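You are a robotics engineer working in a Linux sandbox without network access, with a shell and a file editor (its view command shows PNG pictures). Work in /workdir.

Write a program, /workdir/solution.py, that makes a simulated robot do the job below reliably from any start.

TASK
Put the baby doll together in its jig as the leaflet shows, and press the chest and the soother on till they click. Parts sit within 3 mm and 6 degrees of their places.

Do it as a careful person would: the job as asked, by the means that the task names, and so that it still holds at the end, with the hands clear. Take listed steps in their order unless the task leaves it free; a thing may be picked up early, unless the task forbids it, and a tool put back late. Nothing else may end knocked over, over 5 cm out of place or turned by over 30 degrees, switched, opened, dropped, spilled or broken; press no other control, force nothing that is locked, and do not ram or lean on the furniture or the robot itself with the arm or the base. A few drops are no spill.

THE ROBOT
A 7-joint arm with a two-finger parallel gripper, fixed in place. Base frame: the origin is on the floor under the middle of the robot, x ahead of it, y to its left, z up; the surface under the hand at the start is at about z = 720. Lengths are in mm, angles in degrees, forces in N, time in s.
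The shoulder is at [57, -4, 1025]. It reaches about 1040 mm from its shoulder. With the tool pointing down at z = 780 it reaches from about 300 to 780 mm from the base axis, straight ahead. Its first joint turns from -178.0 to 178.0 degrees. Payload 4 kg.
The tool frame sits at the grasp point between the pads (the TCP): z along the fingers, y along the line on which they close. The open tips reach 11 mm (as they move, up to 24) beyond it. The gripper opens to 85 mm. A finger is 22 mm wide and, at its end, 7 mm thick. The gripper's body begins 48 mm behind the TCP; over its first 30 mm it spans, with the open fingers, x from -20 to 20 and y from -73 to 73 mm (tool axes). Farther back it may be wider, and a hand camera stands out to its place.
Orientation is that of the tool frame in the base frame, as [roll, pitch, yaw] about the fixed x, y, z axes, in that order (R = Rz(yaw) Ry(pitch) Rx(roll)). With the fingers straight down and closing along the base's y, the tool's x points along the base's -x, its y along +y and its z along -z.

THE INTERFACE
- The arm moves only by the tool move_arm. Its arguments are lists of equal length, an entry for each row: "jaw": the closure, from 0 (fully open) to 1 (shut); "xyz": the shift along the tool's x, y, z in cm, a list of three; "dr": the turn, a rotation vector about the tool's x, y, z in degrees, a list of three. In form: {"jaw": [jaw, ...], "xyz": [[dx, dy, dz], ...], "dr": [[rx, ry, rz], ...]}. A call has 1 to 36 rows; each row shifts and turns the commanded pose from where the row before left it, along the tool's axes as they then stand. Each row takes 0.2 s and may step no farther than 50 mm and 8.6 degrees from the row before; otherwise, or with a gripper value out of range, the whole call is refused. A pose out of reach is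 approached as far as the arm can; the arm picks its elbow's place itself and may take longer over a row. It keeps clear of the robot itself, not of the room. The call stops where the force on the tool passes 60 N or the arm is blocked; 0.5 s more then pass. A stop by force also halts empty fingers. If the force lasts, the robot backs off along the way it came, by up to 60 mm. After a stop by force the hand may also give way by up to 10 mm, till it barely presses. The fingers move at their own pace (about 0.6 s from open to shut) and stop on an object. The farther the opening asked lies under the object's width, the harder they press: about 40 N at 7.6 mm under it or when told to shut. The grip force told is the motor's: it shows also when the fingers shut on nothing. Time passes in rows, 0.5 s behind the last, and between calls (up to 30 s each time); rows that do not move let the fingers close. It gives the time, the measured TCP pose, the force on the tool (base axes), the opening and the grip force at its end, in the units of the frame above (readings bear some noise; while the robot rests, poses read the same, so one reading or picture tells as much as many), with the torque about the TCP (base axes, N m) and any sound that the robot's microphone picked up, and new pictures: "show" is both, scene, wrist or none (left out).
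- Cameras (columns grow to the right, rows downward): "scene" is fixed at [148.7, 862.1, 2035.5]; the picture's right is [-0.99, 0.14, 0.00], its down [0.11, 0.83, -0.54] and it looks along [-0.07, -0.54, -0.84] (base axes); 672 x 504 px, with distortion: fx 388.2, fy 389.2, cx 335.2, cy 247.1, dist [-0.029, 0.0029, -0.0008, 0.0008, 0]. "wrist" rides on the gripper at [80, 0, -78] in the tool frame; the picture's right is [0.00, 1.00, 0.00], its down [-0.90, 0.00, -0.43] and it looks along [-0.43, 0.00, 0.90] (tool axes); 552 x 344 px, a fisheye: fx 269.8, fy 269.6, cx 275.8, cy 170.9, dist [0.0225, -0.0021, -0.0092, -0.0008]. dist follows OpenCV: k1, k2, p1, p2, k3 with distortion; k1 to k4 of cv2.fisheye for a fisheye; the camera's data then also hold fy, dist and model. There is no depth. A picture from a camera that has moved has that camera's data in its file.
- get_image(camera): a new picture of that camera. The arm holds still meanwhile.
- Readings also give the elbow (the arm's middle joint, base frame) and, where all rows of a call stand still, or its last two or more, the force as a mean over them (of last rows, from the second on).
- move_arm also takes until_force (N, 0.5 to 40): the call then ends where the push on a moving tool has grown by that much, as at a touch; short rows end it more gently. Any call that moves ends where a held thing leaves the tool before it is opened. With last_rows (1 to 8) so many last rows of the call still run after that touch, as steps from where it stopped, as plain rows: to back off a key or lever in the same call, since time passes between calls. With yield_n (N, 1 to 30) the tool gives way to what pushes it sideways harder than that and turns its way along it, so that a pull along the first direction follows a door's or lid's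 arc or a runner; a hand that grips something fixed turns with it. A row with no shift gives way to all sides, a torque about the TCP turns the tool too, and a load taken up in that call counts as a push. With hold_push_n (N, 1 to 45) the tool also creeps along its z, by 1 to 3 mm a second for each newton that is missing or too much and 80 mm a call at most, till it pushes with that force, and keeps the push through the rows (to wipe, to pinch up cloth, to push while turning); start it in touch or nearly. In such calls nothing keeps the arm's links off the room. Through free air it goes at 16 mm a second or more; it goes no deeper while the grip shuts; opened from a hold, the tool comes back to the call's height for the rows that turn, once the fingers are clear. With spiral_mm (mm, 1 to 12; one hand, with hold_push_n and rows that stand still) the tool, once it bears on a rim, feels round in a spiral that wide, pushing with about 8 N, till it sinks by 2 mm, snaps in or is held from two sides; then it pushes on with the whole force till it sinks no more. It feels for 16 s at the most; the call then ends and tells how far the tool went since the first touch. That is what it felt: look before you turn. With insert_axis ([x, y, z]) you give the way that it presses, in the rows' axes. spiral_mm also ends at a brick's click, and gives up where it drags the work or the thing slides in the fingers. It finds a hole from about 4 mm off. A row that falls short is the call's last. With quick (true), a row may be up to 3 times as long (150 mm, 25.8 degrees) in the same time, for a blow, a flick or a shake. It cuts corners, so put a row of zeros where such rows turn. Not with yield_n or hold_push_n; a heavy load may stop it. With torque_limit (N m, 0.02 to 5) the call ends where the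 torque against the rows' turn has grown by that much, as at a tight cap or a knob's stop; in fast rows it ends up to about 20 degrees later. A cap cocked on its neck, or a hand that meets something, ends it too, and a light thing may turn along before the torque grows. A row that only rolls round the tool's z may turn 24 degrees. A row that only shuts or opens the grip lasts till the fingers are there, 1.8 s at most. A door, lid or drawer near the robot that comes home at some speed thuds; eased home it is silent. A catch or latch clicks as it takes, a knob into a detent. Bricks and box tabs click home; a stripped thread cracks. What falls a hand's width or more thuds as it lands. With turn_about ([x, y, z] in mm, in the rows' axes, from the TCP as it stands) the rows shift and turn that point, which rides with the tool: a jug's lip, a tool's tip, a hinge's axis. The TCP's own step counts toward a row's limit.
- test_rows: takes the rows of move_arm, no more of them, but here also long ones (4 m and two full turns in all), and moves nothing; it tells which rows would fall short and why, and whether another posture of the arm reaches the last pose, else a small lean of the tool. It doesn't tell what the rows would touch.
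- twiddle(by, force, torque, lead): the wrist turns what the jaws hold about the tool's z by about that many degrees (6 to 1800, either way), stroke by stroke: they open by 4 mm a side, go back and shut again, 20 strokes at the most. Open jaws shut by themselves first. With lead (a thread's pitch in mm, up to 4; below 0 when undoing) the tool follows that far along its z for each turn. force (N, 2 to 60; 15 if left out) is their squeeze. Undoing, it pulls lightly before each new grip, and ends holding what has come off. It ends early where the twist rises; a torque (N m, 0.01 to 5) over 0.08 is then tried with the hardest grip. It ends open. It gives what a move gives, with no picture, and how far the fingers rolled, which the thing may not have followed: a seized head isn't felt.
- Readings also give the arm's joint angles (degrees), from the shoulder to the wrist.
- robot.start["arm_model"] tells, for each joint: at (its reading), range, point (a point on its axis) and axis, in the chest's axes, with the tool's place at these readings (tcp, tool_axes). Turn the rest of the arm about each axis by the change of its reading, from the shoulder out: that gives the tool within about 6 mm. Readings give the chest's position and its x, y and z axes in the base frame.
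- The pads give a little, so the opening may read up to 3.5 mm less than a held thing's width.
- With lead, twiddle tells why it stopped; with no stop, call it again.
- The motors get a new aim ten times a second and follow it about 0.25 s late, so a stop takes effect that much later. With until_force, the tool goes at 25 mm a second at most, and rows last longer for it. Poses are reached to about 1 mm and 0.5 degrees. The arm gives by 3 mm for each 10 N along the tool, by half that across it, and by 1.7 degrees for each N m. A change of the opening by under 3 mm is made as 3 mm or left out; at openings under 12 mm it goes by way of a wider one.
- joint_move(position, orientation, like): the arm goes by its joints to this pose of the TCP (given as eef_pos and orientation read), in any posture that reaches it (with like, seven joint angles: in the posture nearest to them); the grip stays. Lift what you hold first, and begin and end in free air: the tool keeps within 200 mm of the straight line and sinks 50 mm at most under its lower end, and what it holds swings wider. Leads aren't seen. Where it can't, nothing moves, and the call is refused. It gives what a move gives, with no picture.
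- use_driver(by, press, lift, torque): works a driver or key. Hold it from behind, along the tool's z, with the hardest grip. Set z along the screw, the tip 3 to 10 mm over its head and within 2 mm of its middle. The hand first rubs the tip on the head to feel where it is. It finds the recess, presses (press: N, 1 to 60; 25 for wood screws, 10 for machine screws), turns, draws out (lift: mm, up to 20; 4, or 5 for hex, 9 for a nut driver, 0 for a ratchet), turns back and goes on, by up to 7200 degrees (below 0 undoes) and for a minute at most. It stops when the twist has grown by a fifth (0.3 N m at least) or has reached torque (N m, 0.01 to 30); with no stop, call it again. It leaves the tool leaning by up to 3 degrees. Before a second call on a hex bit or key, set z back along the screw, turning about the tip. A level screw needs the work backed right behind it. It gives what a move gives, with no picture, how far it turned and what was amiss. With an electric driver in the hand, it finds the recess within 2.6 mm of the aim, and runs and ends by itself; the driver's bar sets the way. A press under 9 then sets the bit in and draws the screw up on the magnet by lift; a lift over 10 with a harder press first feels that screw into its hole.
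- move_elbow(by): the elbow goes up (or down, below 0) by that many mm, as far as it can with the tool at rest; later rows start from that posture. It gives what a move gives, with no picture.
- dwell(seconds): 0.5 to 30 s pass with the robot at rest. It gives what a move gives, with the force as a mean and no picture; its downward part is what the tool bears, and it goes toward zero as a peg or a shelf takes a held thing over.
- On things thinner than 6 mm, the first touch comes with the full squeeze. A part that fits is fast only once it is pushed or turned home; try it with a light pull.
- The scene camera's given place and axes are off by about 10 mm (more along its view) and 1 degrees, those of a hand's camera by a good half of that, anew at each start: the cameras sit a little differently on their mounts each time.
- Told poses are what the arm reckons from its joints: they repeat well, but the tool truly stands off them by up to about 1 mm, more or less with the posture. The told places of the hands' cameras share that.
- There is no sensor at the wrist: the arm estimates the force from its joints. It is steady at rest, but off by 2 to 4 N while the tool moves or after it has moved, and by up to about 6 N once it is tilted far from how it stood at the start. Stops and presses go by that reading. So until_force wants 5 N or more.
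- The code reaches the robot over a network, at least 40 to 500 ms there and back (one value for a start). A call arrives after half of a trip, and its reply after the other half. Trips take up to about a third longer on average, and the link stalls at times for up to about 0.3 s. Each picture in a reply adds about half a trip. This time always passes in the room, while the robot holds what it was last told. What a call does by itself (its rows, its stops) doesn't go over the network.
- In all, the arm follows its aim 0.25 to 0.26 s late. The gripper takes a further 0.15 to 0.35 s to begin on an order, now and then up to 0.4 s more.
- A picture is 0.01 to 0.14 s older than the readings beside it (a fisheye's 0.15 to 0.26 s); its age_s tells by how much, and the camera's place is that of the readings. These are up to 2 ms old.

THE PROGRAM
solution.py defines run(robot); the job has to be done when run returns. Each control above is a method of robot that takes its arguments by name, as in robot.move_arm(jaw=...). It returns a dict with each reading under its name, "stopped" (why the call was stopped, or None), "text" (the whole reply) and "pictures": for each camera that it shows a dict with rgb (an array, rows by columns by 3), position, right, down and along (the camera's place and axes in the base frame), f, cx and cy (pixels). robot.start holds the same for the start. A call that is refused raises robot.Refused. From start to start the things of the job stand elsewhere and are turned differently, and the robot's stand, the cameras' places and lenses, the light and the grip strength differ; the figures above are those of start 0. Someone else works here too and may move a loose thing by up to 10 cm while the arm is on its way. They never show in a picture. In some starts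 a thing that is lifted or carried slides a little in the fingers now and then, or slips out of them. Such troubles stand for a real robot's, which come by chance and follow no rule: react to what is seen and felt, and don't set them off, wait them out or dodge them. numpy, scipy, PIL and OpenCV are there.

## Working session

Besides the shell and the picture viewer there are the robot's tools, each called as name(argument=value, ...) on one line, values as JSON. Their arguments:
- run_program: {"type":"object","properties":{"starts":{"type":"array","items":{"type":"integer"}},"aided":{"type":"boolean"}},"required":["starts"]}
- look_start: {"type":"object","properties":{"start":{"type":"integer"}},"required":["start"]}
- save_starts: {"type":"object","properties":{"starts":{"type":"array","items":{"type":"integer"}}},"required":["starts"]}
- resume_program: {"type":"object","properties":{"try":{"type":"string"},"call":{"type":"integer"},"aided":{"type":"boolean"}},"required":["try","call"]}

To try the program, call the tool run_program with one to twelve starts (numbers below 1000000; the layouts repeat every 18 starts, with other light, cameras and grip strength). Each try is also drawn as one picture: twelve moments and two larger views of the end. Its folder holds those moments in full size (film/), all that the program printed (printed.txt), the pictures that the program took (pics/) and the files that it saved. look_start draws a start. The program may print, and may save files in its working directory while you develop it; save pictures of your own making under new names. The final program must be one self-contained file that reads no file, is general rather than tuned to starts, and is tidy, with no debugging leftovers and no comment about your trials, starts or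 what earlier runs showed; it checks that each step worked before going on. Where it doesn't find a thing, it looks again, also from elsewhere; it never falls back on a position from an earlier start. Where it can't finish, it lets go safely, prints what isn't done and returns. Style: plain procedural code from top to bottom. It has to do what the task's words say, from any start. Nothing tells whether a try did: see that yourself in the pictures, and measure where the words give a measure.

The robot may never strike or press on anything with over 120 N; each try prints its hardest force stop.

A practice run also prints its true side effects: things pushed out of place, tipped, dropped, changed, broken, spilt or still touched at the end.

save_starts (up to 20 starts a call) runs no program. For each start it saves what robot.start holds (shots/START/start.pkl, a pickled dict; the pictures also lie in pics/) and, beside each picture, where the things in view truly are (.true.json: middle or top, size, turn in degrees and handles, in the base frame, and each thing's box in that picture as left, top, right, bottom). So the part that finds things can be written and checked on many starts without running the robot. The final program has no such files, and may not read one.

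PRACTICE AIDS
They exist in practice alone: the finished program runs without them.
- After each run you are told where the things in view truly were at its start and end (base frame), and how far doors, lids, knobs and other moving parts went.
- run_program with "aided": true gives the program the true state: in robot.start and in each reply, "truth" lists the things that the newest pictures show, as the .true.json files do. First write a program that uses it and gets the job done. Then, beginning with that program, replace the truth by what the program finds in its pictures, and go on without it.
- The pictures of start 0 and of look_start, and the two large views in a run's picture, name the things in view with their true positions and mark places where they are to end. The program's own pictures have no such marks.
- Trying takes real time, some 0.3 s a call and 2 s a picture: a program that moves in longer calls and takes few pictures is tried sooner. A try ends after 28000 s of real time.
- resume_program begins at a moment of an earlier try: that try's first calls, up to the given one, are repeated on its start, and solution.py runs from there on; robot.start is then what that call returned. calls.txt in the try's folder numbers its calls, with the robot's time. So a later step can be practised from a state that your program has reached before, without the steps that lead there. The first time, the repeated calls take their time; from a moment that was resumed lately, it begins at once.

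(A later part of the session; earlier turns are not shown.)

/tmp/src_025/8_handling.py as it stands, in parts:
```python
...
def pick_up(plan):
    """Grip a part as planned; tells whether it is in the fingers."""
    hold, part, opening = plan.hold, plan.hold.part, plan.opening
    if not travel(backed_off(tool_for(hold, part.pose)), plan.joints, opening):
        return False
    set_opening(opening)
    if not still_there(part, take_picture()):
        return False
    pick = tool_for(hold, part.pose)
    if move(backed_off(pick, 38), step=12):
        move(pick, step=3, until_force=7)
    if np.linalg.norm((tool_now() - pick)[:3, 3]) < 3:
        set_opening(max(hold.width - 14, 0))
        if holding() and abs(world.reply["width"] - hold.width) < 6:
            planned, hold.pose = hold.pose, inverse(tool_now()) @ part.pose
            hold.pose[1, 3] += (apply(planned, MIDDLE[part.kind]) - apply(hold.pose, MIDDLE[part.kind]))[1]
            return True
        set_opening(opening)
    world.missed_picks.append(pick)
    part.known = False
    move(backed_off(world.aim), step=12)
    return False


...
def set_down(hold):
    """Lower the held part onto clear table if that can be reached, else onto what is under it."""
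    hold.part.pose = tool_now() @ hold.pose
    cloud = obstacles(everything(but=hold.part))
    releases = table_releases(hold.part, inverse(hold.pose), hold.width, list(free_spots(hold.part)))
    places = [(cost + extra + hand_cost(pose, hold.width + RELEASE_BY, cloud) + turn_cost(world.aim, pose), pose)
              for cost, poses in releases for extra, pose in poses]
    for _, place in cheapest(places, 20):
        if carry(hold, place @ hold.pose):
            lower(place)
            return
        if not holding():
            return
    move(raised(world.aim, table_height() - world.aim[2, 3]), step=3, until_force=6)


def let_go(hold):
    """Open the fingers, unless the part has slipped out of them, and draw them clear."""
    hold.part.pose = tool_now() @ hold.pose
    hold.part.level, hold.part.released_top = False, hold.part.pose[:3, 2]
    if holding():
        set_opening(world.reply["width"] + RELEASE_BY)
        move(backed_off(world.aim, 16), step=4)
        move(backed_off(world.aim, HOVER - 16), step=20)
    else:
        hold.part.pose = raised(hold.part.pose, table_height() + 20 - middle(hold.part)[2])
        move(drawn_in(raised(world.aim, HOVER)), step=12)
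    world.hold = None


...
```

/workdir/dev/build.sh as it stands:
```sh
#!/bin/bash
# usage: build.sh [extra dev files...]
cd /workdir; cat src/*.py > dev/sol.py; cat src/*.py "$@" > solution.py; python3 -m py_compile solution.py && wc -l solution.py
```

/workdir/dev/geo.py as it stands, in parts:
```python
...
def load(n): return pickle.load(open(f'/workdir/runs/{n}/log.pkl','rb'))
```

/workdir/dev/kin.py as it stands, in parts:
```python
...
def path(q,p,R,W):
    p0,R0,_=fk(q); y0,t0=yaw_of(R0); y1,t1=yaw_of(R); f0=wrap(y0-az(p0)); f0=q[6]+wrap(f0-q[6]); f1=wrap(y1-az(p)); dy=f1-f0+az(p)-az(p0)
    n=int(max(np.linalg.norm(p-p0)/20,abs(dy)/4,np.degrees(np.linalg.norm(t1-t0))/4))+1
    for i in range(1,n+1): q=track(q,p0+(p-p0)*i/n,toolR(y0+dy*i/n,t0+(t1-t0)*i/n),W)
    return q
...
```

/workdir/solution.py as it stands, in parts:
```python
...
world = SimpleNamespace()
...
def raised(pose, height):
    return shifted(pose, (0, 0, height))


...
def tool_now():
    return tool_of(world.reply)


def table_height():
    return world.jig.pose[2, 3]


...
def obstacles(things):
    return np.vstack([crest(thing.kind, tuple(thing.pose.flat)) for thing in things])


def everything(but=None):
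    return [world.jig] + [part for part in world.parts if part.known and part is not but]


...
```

run_program(starts=[120,121,122,123,124,125,126,127,128,129,130,131], aided=false)

```text
start 120: the program ran to its end; ended at 903 s after 391 calls; force stops 0; side effects: none; picture: runs/026_start120/film.png
truly, at the start (base frame, mm): doll back middle [496.0, 416.0, 732.0], turned -33.0 degrees; right doll leg middle [432.0, 10.0, 736.0], turned -43.0 degrees; right doll arm middle [743.0, 326.0, 729.0], turned -61.0 degrees; left doll leg middle [582.0, -64.0, 736.0], turned -107.0 degrees; left doll arm middle [518.0, 305.0, 729.0], turned 61.0 degrees; doll head middle [556.0, 102.0, 750.0], turned 83.0 degrees; steel weight middle [535.0, 174.0, 733.0], turned 10.0 degrees; steel weight middle [668.0, -30.0, 733.0], turned -93.0 degrees; voice drum middle [637.0, 203.0, 739.0], turned 74.0 degrees; doll chest middle [798.0, 481.0, 728.0], turned 138.0 degrees; soother middle [775.0, 79.0, 728.0], turned 41.0 degrees; parts holder middle [738.0, -95.0, 726.0], turned -90.0 degrees
truly, at the end (base frame, mm): doll back middle [658.0, 143.0, 745.0], turned -90.0 degrees; right doll leg middle [638.0, 68.0, 752.0], turned -90.0 degrees; right doll arm middle [611.0, 179.0, 748.0], turned -89.0 degrees; left doll leg middle [678.0, 68.0, 752.0], turned -90.0 degrees; left doll arm middle [707.0, 179.0, 748.0], turned -91.0 degrees; doll head middle [659.0, 211.0, 756.0], turned -90.0 degrees; doll chest middle [658.0, 143.0, 760.0], turned -90.0 degrees; soother middle [659.0, 199.0, 786.0], turned 131.0 degrees; leaflet middle [919.0, 170.0, 853.0], turned -92.0 degrees; parts holder middle [738.0, -95.0, 726.0], turned -90.0 degrees
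The doll is together; the chest and the soother have clicked.

start 121: the program ran to its end; ended at 1080 s after 497 calls; force stops 0; side effects: none; picture: runs/026_start121/film.png
truly, at the start (base frame, mm): doll back middle [873.0, 245.0, 732.0], turned -176.0 degrees; right doll leg middle [485.0, -160.0, 736.0], turned 102.0 degrees; right doll arm middle [443.0, 139.0, 729.0], turned -35.0 degrees; left doll leg middle [607.0, -281.0, 736.0], turned -124.0 degrees; left doll arm middle [574.0, 234.0, 729.0], turned 118.0 degrees; doll head middle [534.0, -2.0, 750.0], turned -31.0 degrees; steel weight middle [587.0, -200.0, 733.0], turned 107.0 degrees; steel weight middle [637.0, -367.0, 733.0], turned 118.0 degrees; voice drum middle [579.0, -102.0, 738.0], turned 22.0 degrees; doll chest middle [685.0, 160.0, 728.0], turned 64.0 degrees; soother middle [794.0, -349.0, 728.0], turned 168.0 degrees; headboard middle [648.0, -445.0, 773.0], turned -90.0 degrees; footboard middle [648.0, -495.0, 773.0], turned -90.0 degrees; spindle middle [618.0, -545.0, 767.0], turned -90.0 degrees; peg holder middle [648.0, -516.0, 728.0], turned -90.0 degrees; spindle middle [618.0, -591.0, 767.0], turned -90.0 degrees
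truly, at the end (base frame, mm): doll back middle [658.0, -57.0, 745.0], turned -89.0 degrees; right doll leg middle [638.0, -132.0, 752.0], turned -90.0 degrees; right doll arm middle [611.0, -21.0, 748.0], turned -89.0 degrees; left doll leg middle [677.0, -132.0, 752.0], turned -91.0 degrees; left doll arm middle [706.0, -21.0, 748.0], turned -90.0 degrees; doll head middle [657.0, 10.0, 756.0], turned -89.0 degrees; doll chest middle [658.0, -57.0, 760.0], turned -89.0 degrees; soother middle [657.0, -2.0, 786.0], turned -116.0 degrees; leaflet middle [912.0, -62.0, 853.0], turned -95.0 degrees; parts holder middle [738.0, -295.0, 726.0], turned -90.0 degrees; headboard middle [648.0, -445.0, 773.0], turned -90.0 degrees; footboard middle [648.0, -495.0, 773.0], turned -90.0 degrees
The doll is together; the chest and the soother have clicked.

start 122: the program ran to its end; ended at 1451 s after 634 calls; force stops 0; side effects: none; picture: runs/026_start122/film.png
truly, at the start (base frame, mm): doll back middle [561.0, 430.0, 732.0], turned 79.0 degrees; right doll leg middle [580.0, -75.0, 736.0], turned 121.0 degrees; right doll arm middle [511.0, 152.0, 729.0], turned -125.0 degrees; left doll leg middle [699.0, -31.0, 736.0], turned -98.0 degrees; left doll arm middle [562.0, 304.0, 729.0], turned -38.0 degrees; doll head middle [659.0, 385.0, 750.0], turned 96.0 degrees; steel weight middle [530.0, 64.0, 733.0], turned -148.0 degrees; voice drum middle [757.0, -75.0, 733.0], turned -126.0 degrees; doll chest middle [869.0, 434.0, 728.0], turned -100.0 degrees; soother middle [758.0, 183.0, 734.0], turned 18.0 degrees
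truly, at the end (base frame, mm): doll back middle [709.0, 193.0, 745.0], turned -90.0 degrees; right doll leg middle [689.0, 118.0, 752.0], turned -90.0 degrees; right doll arm middle [661.0, 230.0, 748.0], turned -90.0 degrees; left doll leg middle [728.0, 118.0, 752.0], turned -90.0 degrees; left doll arm middle [756.0, 230.0, 748.0], turned -89.0 degrees; doll head middle [709.0, 261.0, 756.0], turned -90.0 degrees; doll chest middle [709.0, 193.0, 760.0], turned -90.0 degrees; soother middle [709.0, 249.0, 786.0], turned 19.0 degrees; leaflet middle [972.0, 88.0, 853.0], turned -93.0 degrees; parts holder middle [794.0, -56.0, 726.0], turned -87.0 degrees
The doll is together; the chest and the soother have clicked.

start 123: the program ran to its end; ended at 793 s after 374 calls; force stops 0; side effects: none; picture: runs/026_start123/film.png
truly, at the start (base frame, mm): doll back middle [743.0, 327.0, 732.0], turned -134.0 degrees; right doll leg middle [759.0, 12.0, 736.0], turned -78.0 degrees; right doll arm middle [492.0, 319.0, 729.0], turned 114.0 degrees; left doll leg middle [610.0, -196.0, 736.0], turned -60.0 degrees; left doll arm middle [445.0, -11.0, 729.0], turned 165.0 degrees; doll head middle [583.0, 353.0, 750.0], turned 77.0 degrees; steel weight middle [705.0, -109.0, 733.0], turned 103.0 degrees; voice drum middle [521.0, -243.0, 733.0], turned 91.0 degrees; doll chest middle [483.0, 162.0, 728.0], turned 58.0 degrees; soother middle [516.0, -69.0, 728.0], turned -91.0 degrees
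truly, at the end (base frame, mm): doll back middle [658.0, 43.0, 745.0], turned -91.0 degrees; right doll leg middle [638.0, -32.0, 752.0], turned -90.0 degrees; right doll arm middle [611.0, 79.0, 748.0], turned -89.0 degrees; left doll leg middle [677.0, -32.0, 752.0], turned -90.0 degrees; left doll arm middle [706.0, 80.0, 748.0], turned -90.0 degrees; doll head middle [660.0, 110.0, 756.0], turned -92.0 degrees; doll chest middle [658.0, 43.0, 760.0], turned -92.0 degrees; soother middle [660.0, 98.0, 786.0], turned -92.0 degrees; leaflet middle [909.0, 29.0, 853.0], turned -90.0 degrees; parts holder middle [747.0, -185.0, 726.0], turned -84.0 degrees; headboard middle [648.0, -345.0, 773.0], turned -90.0 degrees; footboard middle [648.0, -395.0, 773.0], turned -90.0 degrees
The doll is together; the chest and the soother have clicked.

start 124: the program ran to its end; ended at 956 s after 454 calls; force stops 0; side effects: none; picture: runs/026_start124/film.png
truly, at the start (base frame, mm): doll back middle [436.0, 303.0, 732.0], turned 138.0 degrees; right doll leg middle [474.0, 164.0, 736.0], turned 151.0 degrees; right doll arm middle [483.0, 436.0, 729.0], turned -176.0 degrees; left doll leg middle [582.0, -120.0, 736.0], turned -78.0 degrees; left doll arm middle [674.0, 367.0, 729.0], turned -89.0 degrees; doll head middle [581.0, 337.0, 750.0], turned -119.0 degrees; steel weight middle [640.0, 210.0, 739.0], turned 50.0 degrees; steel weight middle [554.0, -36.0, 733.0], turned -148.0 degrees; voice drum middle [802.0, -189.0, 733.0], turned 123.0 degrees; doll chest middle [675.0, 457.0, 728.0], turned 156.0 degrees; soother middle [598.0, -42.0, 728.0], turned 106.0 degrees
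truly, at the end (base frame, mm): doll back middle [658.0, 143.0, 745.0], turned -91.0 degrees; right doll leg middle [639.0, 68.0, 752.0], turned -90.0 degrees; right doll arm middle [611.0, 179.0, 748.0], turned -88.0 degrees; left doll leg middle [678.0, 68.0, 752.0], turned -90.0 degrees; left doll arm middle [707.0, 178.0, 748.0], turned -94.0 degrees; doll head middle [660.0, 210.0, 756.0], turned -92.0 degrees; doll chest middle [658.0, 143.0, 760.0], turned -91.0 degrees; soother middle [660.0, 198.0, 786.0], turned 105.0 degrees; leaflet middle [903.0, 171.0, 853.0], turned -88.0 degrees; parts holder middle [738.0, -95.0, 726.0], turned -90.0 degrees
The doll is together; the chest and the soother have clicked.

start 125: the program ran to its end; ended at 887 s after 431 calls; force stops 0; side effects: none; picture: runs/026_start125/film.png
truly, at the start (base frame, mm): doll back middle [741.0, -160.0, 732.0], turned 131.0 degrees; right doll leg middle [429.0, -238.0, 736.0], turned -41.0 degrees; right doll arm middle [910.0, -215.0, 729.0], turned 127.0 degrees; left doll leg middle [383.0, -509.0, 736.0], turned -165.0 degrees; left doll arm middle [762.0, -304.0, 729.0], turned -69.0 degrees; doll head middle [670.0, 16.0, 750.0], turned 104.0 degrees; steel weight middle [305.0, -399.0, 733.0], turned 60.0 degrees; steel weight middle [646.0, -323.0, 745.0], turned 168.0 degrees; voice drum middle [429.0, -332.0, 733.0], turned 76.0 degrees; doll chest middle [607.0, -87.0, 728.0], turned -176.0 degrees; soother middle [372.0, -367.0, 728.0], turned 28.0 degrees; headboard middle [320.0, -596.0, 773.0], turned -135.0 degrees; footboard middle [285.0, -631.0, 773.0], turned -135.0 degrees; spindle middle [228.0, -646.0, 767.0], turned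 -135.0 degrees; peg holder middle [270.0, -646.0, 728.0], turned -135.0 degrees; spindle middle [196.0, -678.0, 767.0], turned -135.0 degrees
truly, at the end (base frame, mm): doll back middle [602.0, -329.0, 745.0], turned -135.0 degrees; right doll leg middle [536.0, -368.0, 752.0], turned -135.0 degrees; right doll arm middle [594.0, -269.0, 748.0], turned -132.0 degrees; left doll leg middle [563.0, -395.0, 752.0], turned -136.0 degrees; left doll arm middle [662.0, -336.0, 748.0], turned -138.0 degrees; doll head middle [650.0, -280.0, 756.0], turned -135.0 degrees; doll chest middle [602.0, -329.0, 760.0], turned -135.0 degrees; soother middle [642.0, -288.0, 786.0], turned 28.0 degrees; leaflet middle [808.0, -503.0, 853.0], turned -133.0 degrees; parts holder middle [490.0, -554.0, 726.0], turned -135.0 degrees; headboard middle [320.0, -596.0, 773.0], turned -135.0 degrees; footboard middle [285.0, -631.0, 773.0], turned -135.0 degrees
The doll is together; the chest and the soother have clicked.

start 126: the program ran to its end; ended at 765 s after 369 calls; force stops 0; side effects: none; picture: runs/026_start126/film.png
truly, at the start (base frame, mm): doll back middle [642.0, 245.0, 732.0], turned -168.0 degrees; right doll leg middle [518.0, -218.0, 736.0], turned -106.0 degrees; right doll arm middle [487.0, 140.0, 729.0], turned 92.0 degrees; left doll leg middle [620.0, -237.0, 736.0], turned -77.0 degrees; left doll arm middle [752.0, 213.0, 729.0], turned 17.0 degrees; doll head middle [510.0, 47.0, 750.0], turned -9.0 degrees; steel weight middle [548.0, -29.0, 733.0], turned 104.0 degrees; voice drum middle [629.0, -115.0, 733.0], turned -13.0 degrees; doll chest middle [749.0, 323.0, 728.0], turned 7.0 degrees; soother middle [764.0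, 47.0, 728.0], turned -167.0 degrees
truly, at the end (base frame, mm): doll back middle [658.0, 42.0, 745.0], turned -91.0 degrees; right doll leg middle [638.0, -32.0, 752.0], turned -90.0 degrees; right doll arm middle [610.0, 80.0, 748.0], turned -89.0 degrees; left doll leg middle [677.0, -32.0, 752.0], turned -90.0 degrees; left doll arm middle [706.0, 78.0, 748.0], turned -91.0 degrees; doll head middle [659.0, 110.0, 756.0], turned -90.0 degrees; doll chest middle [658.0, 42.0, 760.0], turned -91.0 degrees; soother middle [659.0, 99.0, 786.0], turned 132.0 degrees; leaflet middle [919.0, 68.0, 853.0], turned -91.0 degrees; parts holder middle [738.0, -195.0, 726.0], turned -90.0 degrees; headboard middle [648.0, -345.0, 773.0], turned -90.0 degrees; footboard middle [648.0, -395.0, 773.0], turned -90.0 degrees
The doll is together; the chest and the soother have clicked.

start 127: the program ran to its end; ended at 920 s after 386 calls; force stops 0; side effects: none; picture: runs/026_start127/film.png
truly, at the start (base frame, mm): doll back middle [586.0, 179.0, 732.0], turned -108.0 degrees; right doll leg middle [494.0, -154.0, 736.0], turned 61.0 degrees; right doll arm middle [764.0, 151.0, 729.0], turned -171.0 degrees; left doll leg middle [607.0, -259.0, 736.0], turned -105.0 degrees; left doll arm middle [686.0, 180.0, 729.0], turned 98.0 degrees; doll head middle [559.0, 40.0, 750.0], turned 11.0 degrees; steel weight middle [753.0, -30.0, 733.0], turned 37.0 degrees; steel weight middle [550.0, -227.0, 733.0], turned -158.0 degrees; voice drum middle [715.0, -144.0, 738.0], turned -58.0 degrees; doll chest middle [621.0, 305.0, 728.0], turned 65.0 degrees; headboard middle [648.0, -445.0, 773.0], turned -90.0 degrees; footboard middle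 [648.0, -495.0, 773.0], turned -90.0 degrees; spindle middle [618.0, -545.0, 767.0], turned -90.0 degrees
truly, at the end (base frame, mm): doll back middle [658.0, -57.0, 745.0], turned -90.0 degrees; right doll leg middle [639.0, -132.0, 752.0], turned -90.0 degrees; right doll arm middle [610.0, -21.0, 748.0], turned -88.0 degrees; left doll leg middle [677.0, -132.0, 752.0], turned -91.0 degrees; left doll arm middle [705.0, -20.0, 748.0], turned -89.0 degrees; doll head middle [658.0, 10.0, 756.0], turned -90.0 degrees; doll chest middle [658.0, -57.0, 760.0], turned -90.0 degrees; soother middle [658.0, -1.0, 786.0], turned 166.0 degrees; leaflet middle [917.0, -47.0, 853.0], turned -89.0 degrees; parts holder middle [738.0, -295.0, 726.0], turned -90.0 degrees
The doll is together; the chest and the soother have clicked.

start 128: the program ran to its end; ended at 970 s after 453 calls; force stops 0; side effects: none; picture: runs/026_start128/film.png
truly, at the start (base frame, mm): doll back middle [516.0, 255.0, 732.0], turned 81.0 degrees; right doll leg middle [468.0, 149.0, 736.0], turned 80.0 degrees; right doll arm middle [395.0, 335.0, 729.0], turned -59.0 degrees; left doll leg middle [572.0, -17.0, 736.0], turned -92.0 degrees; left doll arm middle [629.0, 431.0, 729.0], turned -80.0 degrees; doll head middle [818.0, 429.0, 750.0], turned -46.0 degrees; steel weight middle [831.0, -122.0, 733.0], turned -79.0 degrees; steel weight middle [699.0, -51.0, 733.0], turned -15.0 degrees; voice drum middle [471.0, -15.0, 733.0], turned -107.0 degrees; doll chest middle [719.0, 481.0, 728.0], turned 80.0 degrees; soother middle [600.0, 101.0, 734.0], turned -135.0 degrees
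truly, at the end (base frame, mm): doll back middle [658.0, 193.0, 745.0], turned -89.0 degrees; right doll leg middle [638.0, 118.0, 752.0], turned -90.0 degrees; right doll arm middle [610.0, 230.0, 748.0], turned -89.0 degrees; left doll leg middle [677.0, 118.0, 752.0], turned -90.0 degrees; left doll arm middle [705.0, 230.0, 748.0], turned -91.0 degrees; doll head middle [658.0, 260.0, 756.0], turned -91.0 degrees; doll chest middle [658.0, 193.0, 760.0], turned -90.0 degrees; soother middle [657.0, 249.0, 786.0], turned -136.0 degrees; leaflet middle [916.0, 122.0, 853.0], turned -85.0 degrees; parts holder middle [738.0, -45.0, 726.0], turned -90.0 degrees
The doll is together; the chest and the soother have clicked.

start 129: the program ran to its end; ended at 930 s after 416 calls; force stops 0; side effects: none; picture: runs/026_start129/film.png
truly, at the start (base frame, mm): doll back middle [599.0, 335.0, 732.0], turned 69.0 degrees; right doll leg middle [498.0, -146.0, 736.0], turned -70.0 degrees; right doll arm middle [636.0, 233.0, 729.0], turned 100.0 degrees; left doll leg middle [638.0, -221.0, 736.0], turned -86.0 degrees; left doll arm middle [732.0, 285.0, 729.0], turned 106.0 degrees; doll head middle [465.0, 146.0, 750.0], turned -159.0 degrees; steel weight middle [823.0, -225.0, 733.0], turned -76.0 degrees; steel weight middle [692.0, -111.0, 733.0], turned 174.0 degrees; voice drum middle [765.0, -38.0, 733.0], turned 78.0 degrees; doll chest middle [523.0, 20.0, 728.0], turned 1.0 degrees; soother middle [731.0, -88.0, 728.0], turned -172.0 degrees; headboard middle [648.0, -345.0, 773.0], turned -90.0 degrees; footboard middle [648.0, -395.0, 773.0], turned -90.0 degrees; spindle middle [618.0, -445.0, 767.0], turned -90.0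 degrees; parts holder middle [738.0, -195.0, 726.0], turned -90.0 degrees; peg holder middle [648.0, -416.0, 728.0], turned -90.0 degrees
truly, at the end (base frame, mm): doll back middle [659.0, 43.0, 745.0], turned -91.0 degrees; right doll leg middle [639.0, -32.0, 752.0], turned -89.0 degrees; right doll arm middle [611.0, 79.0, 748.0], turned -88.0 degrees; left doll leg middle [677.0, -33.0, 752.0], turned -90.0 degrees; left doll arm middle [707.0, 79.0, 748.0], turned -90.0 degrees; doll head middle [660.0, 110.0, 756.0], turned -90.0 degrees; doll chest middle [659.0, 43.0, 760.0], turned -92.0 degrees; soother middle [660.0, 98.0, 786.0], turned 173.0 degrees; leaflet middle [910.0, 67.0, 853.0], turned -90.0 degrees; parts holder middle [738.0, -195.0, 726.0], turned -90.0 degrees; headboard middle [648.0, -345.0, 773.0], turned -90.0 degrees; footboard middle [648.0, -395.0, 773.0], turned -90.0 degrees
The doll is together; the chest and the soother have clicked.

start 130: the program ran to its end; ended at 1003 s after 415 calls; force stops 0; side effects: none; picture: runs/026_start130/film.png
truly, at the start (base frame, mm): doll back middle [478.0, 47.0, 732.0], turned 140.0 degrees; right doll leg middle [519.0, -173.0, 736.0], turned -155.0 degrees; right doll arm middle [620.0, 261.0, 729.0], turned -175.0 degrees; left doll leg middle [632.0, -185.0, 736.0], turned -97.0 degrees; left doll arm middle [511.0, 296.0, 729.0], turned -152.0 degrees; doll head middle [723.0, 321.0, 750.0], turned 177.0 degrees; steel weight middle [635.0, -295.0, 733.0], turned -132.0 degrees; steel weight middle [728.0, -145.0, 745.0], turned 171.0 degrees; voice drum middle [698.0, -206.0, 733.0], turned -176.0 degrees; doll chest middle [496.0, 181.0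, 728.0], turned -43.0 degrees; soother middle [518.0, -27.0, 728.0], turned 172.0 degrees; red tape gun middle [652.0, 654.0, 749.0], turned 10.0 degrees
truly, at the end (base frame, mm): doll back middle [659.0, 43.0, 745.0], turned -91.0 degrees; right doll leg middle [639.0, -32.0, 752.0], turned -89.0 degrees; right doll arm middle [611.0, 79.0, 748.0], turned -89.0 degrees; left doll leg middle [678.0, -32.0, 752.0], turned -90.0 degrees; left doll arm middle [707.0, 79.0, 748.0], turned -90.0 degrees; doll head middle [659.0, 110.0, 756.0], turned -90.0 degrees; doll chest middle [659.0, 43.0, 760.0], turned -91.0 degrees; soother middle [659.0, 98.0, 786.0], turned 172.0 degrees; leaflet middle [925.0, 58.0, 853.0], turned -89.0 degrees; parts holder middle [743.0, -218.0, 726.0], turned -69.0 degrees; headboard middle [648.0, -345.0, 773.0], turned -90.0 degrees; footboard middle [648.0, -395.0, 773.0], turned -90.0 degrees
The doll is together; the chest and the soother have clicked.

start 131: the program ran to its end; ended at 900 s after 418 calls; force stops 0; side effects: none; picture: runs/026_start131/film.png
truly, at the start (base frame, mm): doll back middle [390.0, 287.0, 732.0], turned 47.0 degrees; right doll leg middle [393.0, 24.0, 736.0], turned 53.0 degrees; right doll arm middle [455.0, 174.0, 729.0], turned 10.0 degrees; left doll leg middle [616.0, -144.0, 736.0], turned -109.0 degrees; left doll arm middle [787.0, 383.0, 729.0], turned 10.0 degrees; doll head middle [544.0, 51.0, 750.0], turned -62.0 degrees; steel weight middle [773.0, -45.0, 733.0], turned 137.0 degrees; steel weight middle [729.0, -44.0, 733.0], turned -30.0 degrees; voice drum middle [582.0, -65.0, 733.0], turned 107.0 degrees; doll chest middle [635.0, 322.0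, 728.0], turned -54.0 degrees; soother middle [458.0, -256.0, 728.0], turned 83.0 degrees; headboard middle [648.0, -295.0, 773.0], turned -90.0 degrees; parts holder middle [738.0, -145.0, 726.0], turned -90.0 degrees
truly, at the end (base frame, mm): doll back middle [658.0, 93.0, 745.0], turned -90.0 degrees; right doll leg middle [639.0, 18.0, 752.0], turned -89.0 degrees; right doll arm middle [611.0, 129.0, 748.0], turned -88.0 degrees; left doll leg middle [678.0, 18.0, 752.0], turned -90.0 degrees; left doll arm middle [705.0, 129.0, 748.0], turned -91.0 degrees; doll head middle [659.0, 161.0, 756.0], turned -91.0 degrees; doll chest middle [658.0, 93.0, 760.0], turned -90.0 degrees; soother middle [658.0, 150.0, 786.0], turned 81.0 degrees; leaflet middle [927.0, 85.0, 853.0], turned -90.0 degrees; parts holder middle [738.0, -145.0, 726.0], turned -90.0 degrees
The doll is together; the chest and the soother have clicked.
```

```bash
cd /workdir && ls runs/026_start122 && ls runs/026_start122/pics | head -6 && ls runs/026_start122/pics | wc -l && ls runs/026_start122/film && head -30 runs/026_start122/calls.txt | cut -c1-200; grep -c . runs/026_start122/calls.txt
```

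```text
calls.txt
film
film.png
pics
printed.txt
solution.py
000_scene.json
000_scene.png
000_wrist.json
000_wrist.png
002_wrist.json
002_wrist.png
414
00_0s.png
01_50s.png
02_123s.png
03_180s.png
04_258s.png
05_359s.png
06_453s.png
07_633s.png
08_870s.png
09_1072s.png
10_1256s.png
11_1451s.png
1 2.9 s move_arm
2 3.7 s move_arm
3 11.8 s move_arm
4 12.6 s move_arm
5 16.2 s move_arm
6 17.1 s move_arm
7 20.1 s move_arm
8 20.9 s move_arm
9 28.3 s move_arm
10 29.2 s move_arm
11 32.6 s move_arm
12 33.5 s move_arm
13 36.6 s move_arm
14 37.5 s move_arm
15 42.0 s move_arm
16 42.9 s move_arm
17 46.1 s move_arm
18 47.0 s move_arm
19 49.8 s move_arm
20 50.7 s move_arm
21 53.2 s move_arm
22 54.1 s move_arm
23 58.2 s move_arm
24 59.0 s move_arm
25 87.8 s move_arm
26 88.6 s move_arm
27 95.0 s move_arm
28 95.9 s move_arm
29 99.7 s move_arm
30 100.6 s move_arm
634
```

View /workdir/runs/026_start122/film.png

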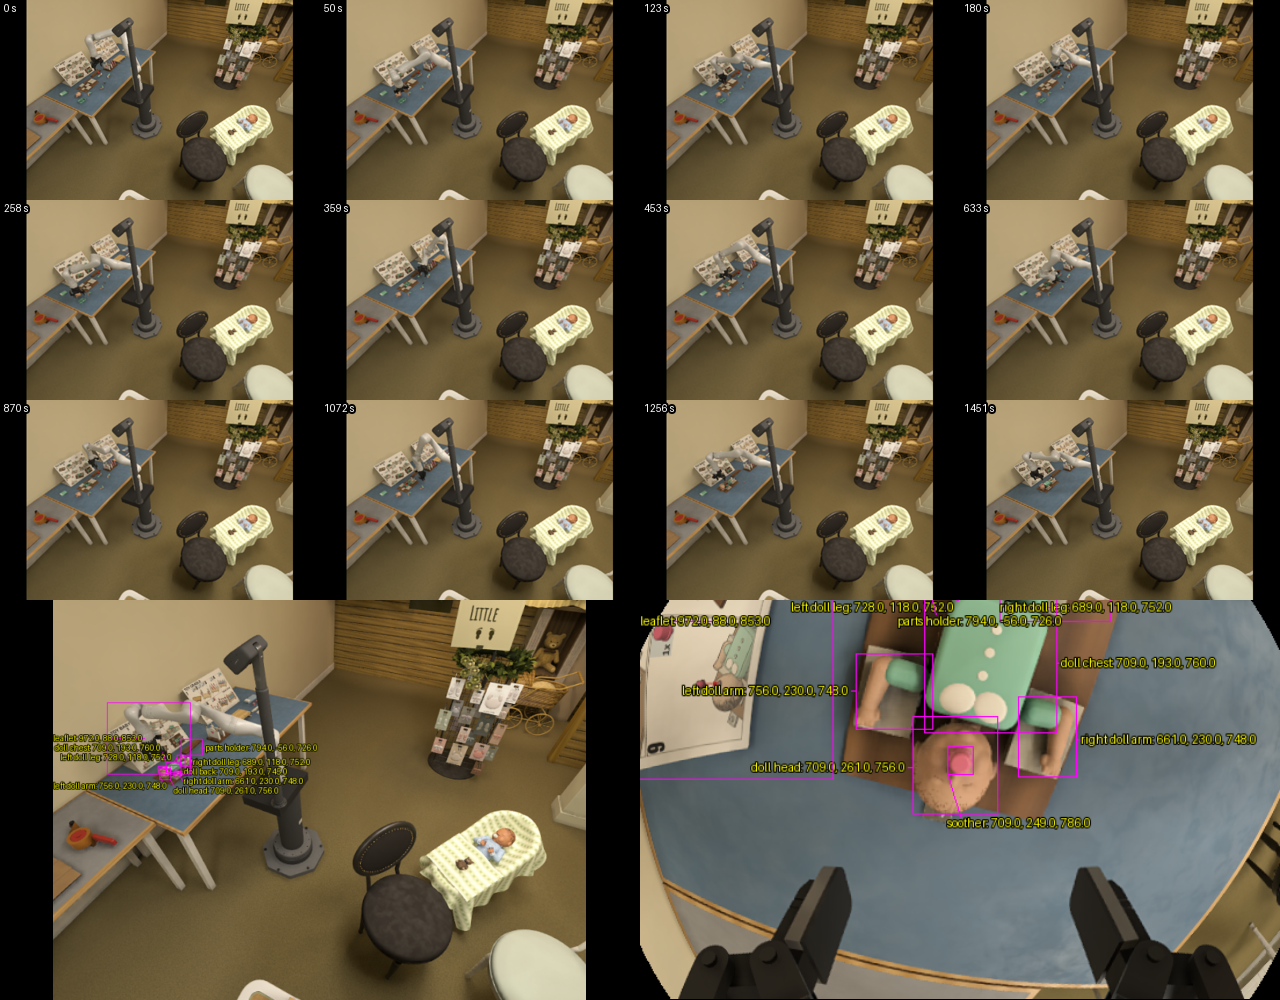

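```bash
cd /workdir && cat runs/026_start*/calls.txt | cut -d' ' -f4- | sed -E 's/[0-9.-]+/N/g' | sort | uniq -c | sort -rn | head; cat runs/026_start122/pics/002_wrist.json; ls runs/026_start122/pics | grep wrist.png | tr '\n' ' '
```

```text
   5231 move_arm
      7 joint_move
{"position": [579.2, 0.2, 1120.4], "right": [0.7056, 0.7086, 0.0004], "down": [0.6894, -0.6865, 0.2311], "along": [0.1641, -0.1628, -0.9729], "f": 269.8, "cx": 275.8, "cy": 170.9, "fy": 269.6, "dist": [0.0225, -0.0021, -0.0092, -0.0008], "model": "fisheye", "age_s": 0.24}000_wrist.png 002_wrist.png 005_wrist.png 007_wrist.png 010_wrist.png 013_wrist.png 015_wrist.png 018_wrist.png 021_wrist.png 023_wrist.png 026_wrist.png 028_wrist.png 031_wrist.png 034_wrist.png 037_wrist.png 039_wrist.png 042_wrist.png 046_wrist.png 056_wrist.png 059_wrist.png 061_wrist.png 064_wrist.png 066_wrist.png 068_wrist.png 071_wrist.png 074_wrist.png 076_wrist.png 079_wrist.png 081_wrist.png 084_wrist.png 086_wrist.png 088_wrist.png 091_wrist.png 093_wrist.png 095_wrist.png 098_wrist.png 100_wrist.png 102_wrist.png 105_wrist.png 107_wrist.png 109_wrist.png 112_wrist.png 114_wrist.png 117_wrist.png 120_wrist.png 128_wrist.png 137_wrist.png 139_wrist.png 142_wrist.png 144_wrist.png 146_wrist.png 148_wrist.png 151_wrist.png 153_wrist.png 156_wrist.png 165_wrist.png 167_wrist.png 170_wrist.png 172_wrist.png 174_wrist.png 177_wrist.png 179_wrist.png 181_wrist.png 183_wrist.png 185_wrist.png 188_wrist.png 190_wrist.png 192_wrist.png 194_wrist.png 196_wrist.png 198_wrist.png 201_wrist.png 203_wrist.png 205_wrist.png 207_wrist.png 210_wrist.png 212_wrist.png 214_wrist.png 216_wrist.png 218_wrist.png 220_wrist.png 224_wrist.png 231_wrist.png 240_wrist.png 242_wrist.png 244_wrist.png 246_wrist.png 248_wrist.png 250_wrist.png 253_wrist.png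 256_wrist.png 269_wrist.png 271_wrist.png 273_wrist.png 275_wrist.png 279_wrist.png 295_wrist.png 297_wrist.png 299_wrist.png 302_wrist.png 315_wrist.png 317_wrist.png 320_wrist.png 329_wrist.png 331_wrist.png 333_wrist.png 335_wrist.png 337_wrist.png 339_wrist.png 341_wrist.png 344_wrist.png 346_wrist.png 348_wrist.png 350_wrist.png 352_wrist.png 354_wrist.png 356_wrist.png 358_wrist.png 360_wrist.png 363_wrist.png 365_wrist.png 367_wrist.png 369_wrist.png 371_wrist.png 373_wrist.png 375_wrist.png 378_wrist.png 386_wrist.png 394_wrist.png 396_wrist.png 398_wrist.png 400_wrist.png 402_wrist.png 404_wrist.png 408_wrist.png 415_wrist.png 423_wrist.png 426_wrist.png 428_wrist.png 430_wrist.png 432_wrist.png 434_wrist.png 437_wrist.png 444_wrist.png 453_wrist.png 455_wrist.png 457_wrist.png 459_wrist.png 461_wrist.png 463_wrist.png 466_wrist.png 473_wrist.png 482_wrist.png 484_wrist.png 486_wrist.png 488_wrist.png 490_wrist.png 492_wrist.png 494_wrist.png 496_wrist.png 499_wrist.png 512_wrist.png 514_wrist.png 516_wrist.png 518_wrist.png 521_wrist.png 528_wrist.png 537_wrist.png 539_wrist.png 541_wrist.png 543_wrist.png 545_wrist.png 547_wrist.png 550_wrist.png 557_wrist.png 566_wrist.png 568_wrist.png 570_wrist.png 572_wrist.png 574_wrist.png 576_wrist.png 579_wrist.png 586_wrist.png 594_wrist.png 597_wrist.png 599_wrist.png 601_wrist.png 603_wrist.png 605_wrist.png 614_wrist.png 616_wrist.png 618_wrist.png 622_wrist.png 629_wrist.png 637_wrist.png 639_wrist.png 652_wrist.png 654_wrist.png 656_wrist.png 658_wrist.png 661_wrist.png 663_wrist.png 666_wrist.png 673_wrist.png 686_wrist.png 688_wrist.png 
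```

```bash
cd /workdir && cat > dev/inside.py <<'E'
# contact sheet: the last picture of each try that shows the open back (drum visible), and the final doll
import sys,glob,json,os,numpy as np,cv2
run=sys.argv[1]
JY={0:43,1:-57,2:193,3:43,4:43,5:93,12:143,13:-57,14:193,15:43,16:143}
def proj(d,P):
    r=np.array([d['right'],d['down'],d['along']])@(np.array(P)-d['position'])
    s=np.hypot(r[0],r[1])+1e-9;a=np.arctan2(s,r[2]);k=a*np.polyval([*d['dist'][::-1],1],a*a)/s
    return np.array([d['f']*r[0]*k+d['cx'],d['fy']*r[1]*k+d['cy']]),np.linalg.norm(r)
tiles=[]
for arg in sys.argv[2:]:
    st,x,y=arg.split(':'); P=(float(x),float(y),755)
    best=None
    for f in sorted(glob.glob(f'/workdir/runs/{run}_start{st}/pics/*_wrist.json')):
        d=json.load(open(f)); uv,dist=proj(d,P)
        if not(140<dist<215 and 100<uv[0]<450 and 70<uv[1]<260 and np.hypot(*(np.array(d['position'])-P)[:2])<75): continue
        im=cv2.imread(f[:-5]+'.png'); c=cv2.getRectSubPix(im,(70,70),tuple(uv)).astype(float)
        red=(c[...,2]>1.9*c[...,1])&(c[...,2]>1.6*c[...,0])
        if red.mean()>0.08: best=(im,uv,f)
    im,uv,f=best
    t=cv2.resize(cv2.getRectSubPix(im,(170,170),tuple(uv)),(340,340),interpolation=cv2.INTER_CUBIC)
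    cv2.putText(t,f'{st} #{os.path.basename(f)[:3]}',(5,18),0,0.6,(0,255,255),2); tiles.append(t)
while len(tiles)%4: tiles.append(tiles[0]*0)
cv2.imwrite('/workdir/v.png',np.vstack([np.hstack(tiles[i:i+4]) for i in range(0,len(tiles),4)]))
E
python3 dev/inside.py 026 120:658:143 121:658:-57 122:709:193 123:658:43 124:658:143 125:602:-329 126:658:43 127:658:-57 128:658:193 129:658:43 130:658:43 131:658:93
```

```text
(no output)
```

View /workdir/v.png

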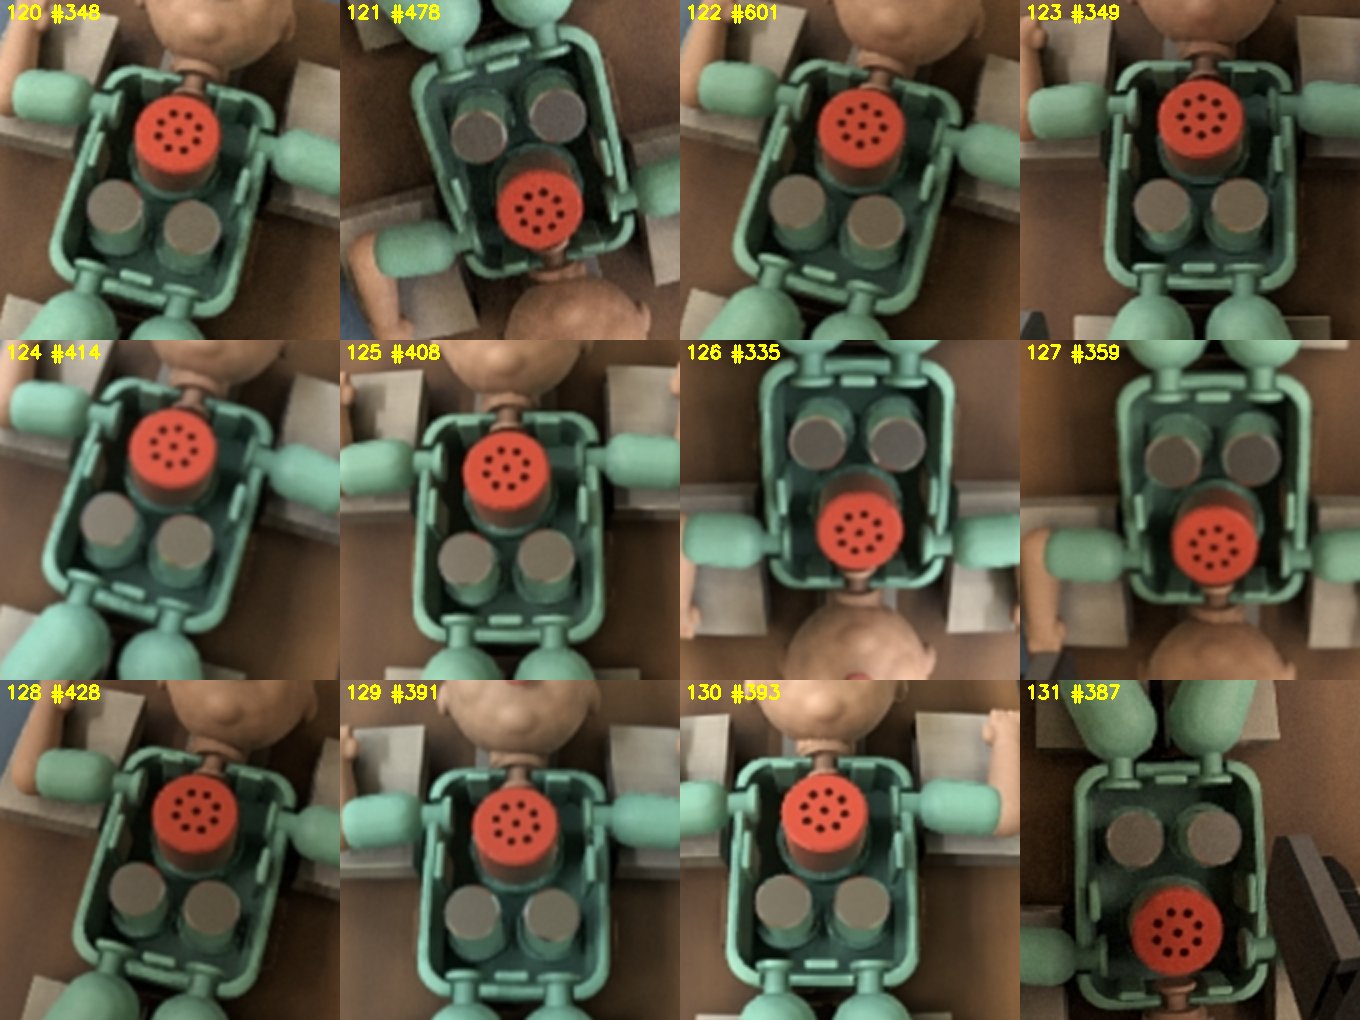

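```bash
cd /workdir && python3 - <<'E'
p='src/8_handling.py'; s=open(p).read()
def rep(a,b):
    global s
    assert s.count(a)==1,a
    s=s.replace(a,b)
rep('''    world.missed_picks.append(pick)
''','''    print(f"The fingers have missed the {part.kind}.")
    world.missed_picks.append(pick)
''')
rep('''    else:
        hold.part.pose = raised(hold.part.pose, table_height() + 20''','''    else:
        print(f"The {hold.part.kind} has slipped out of the fingers.")
        hold.part.pose = raised(hold.part.pose, table_height() + 20''')
rep('''    hold.part.pose = tool_now() @ hold.pose
    cloud = obstacles(everything(but=hold.part))
''','''    print(f"The {hold.part.kind} cannot go where it was meant to, and is set down.")
    hold.part.pose = tool_now() @ hold.pose
    cloud = obstacles(everything(but=hold.part))
''')
open(p,'w').write(s)
E
dev/build.sh && awk 'length>120' solution.py; diff /tmp/final_v1.py solution.py; cp solution.py /tmp/final_v2.py
```

```text
2074 solution.py
1697a1698
>     print(f"The fingers have missed the {part.kind}.")
1810a1812
>     print(f"The {hold.part.kind} cannot go where it was meant to, and is set down.")
1833a1836
>         print(f"The {hold.part.kind} has slipped out of the fingers.")
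```

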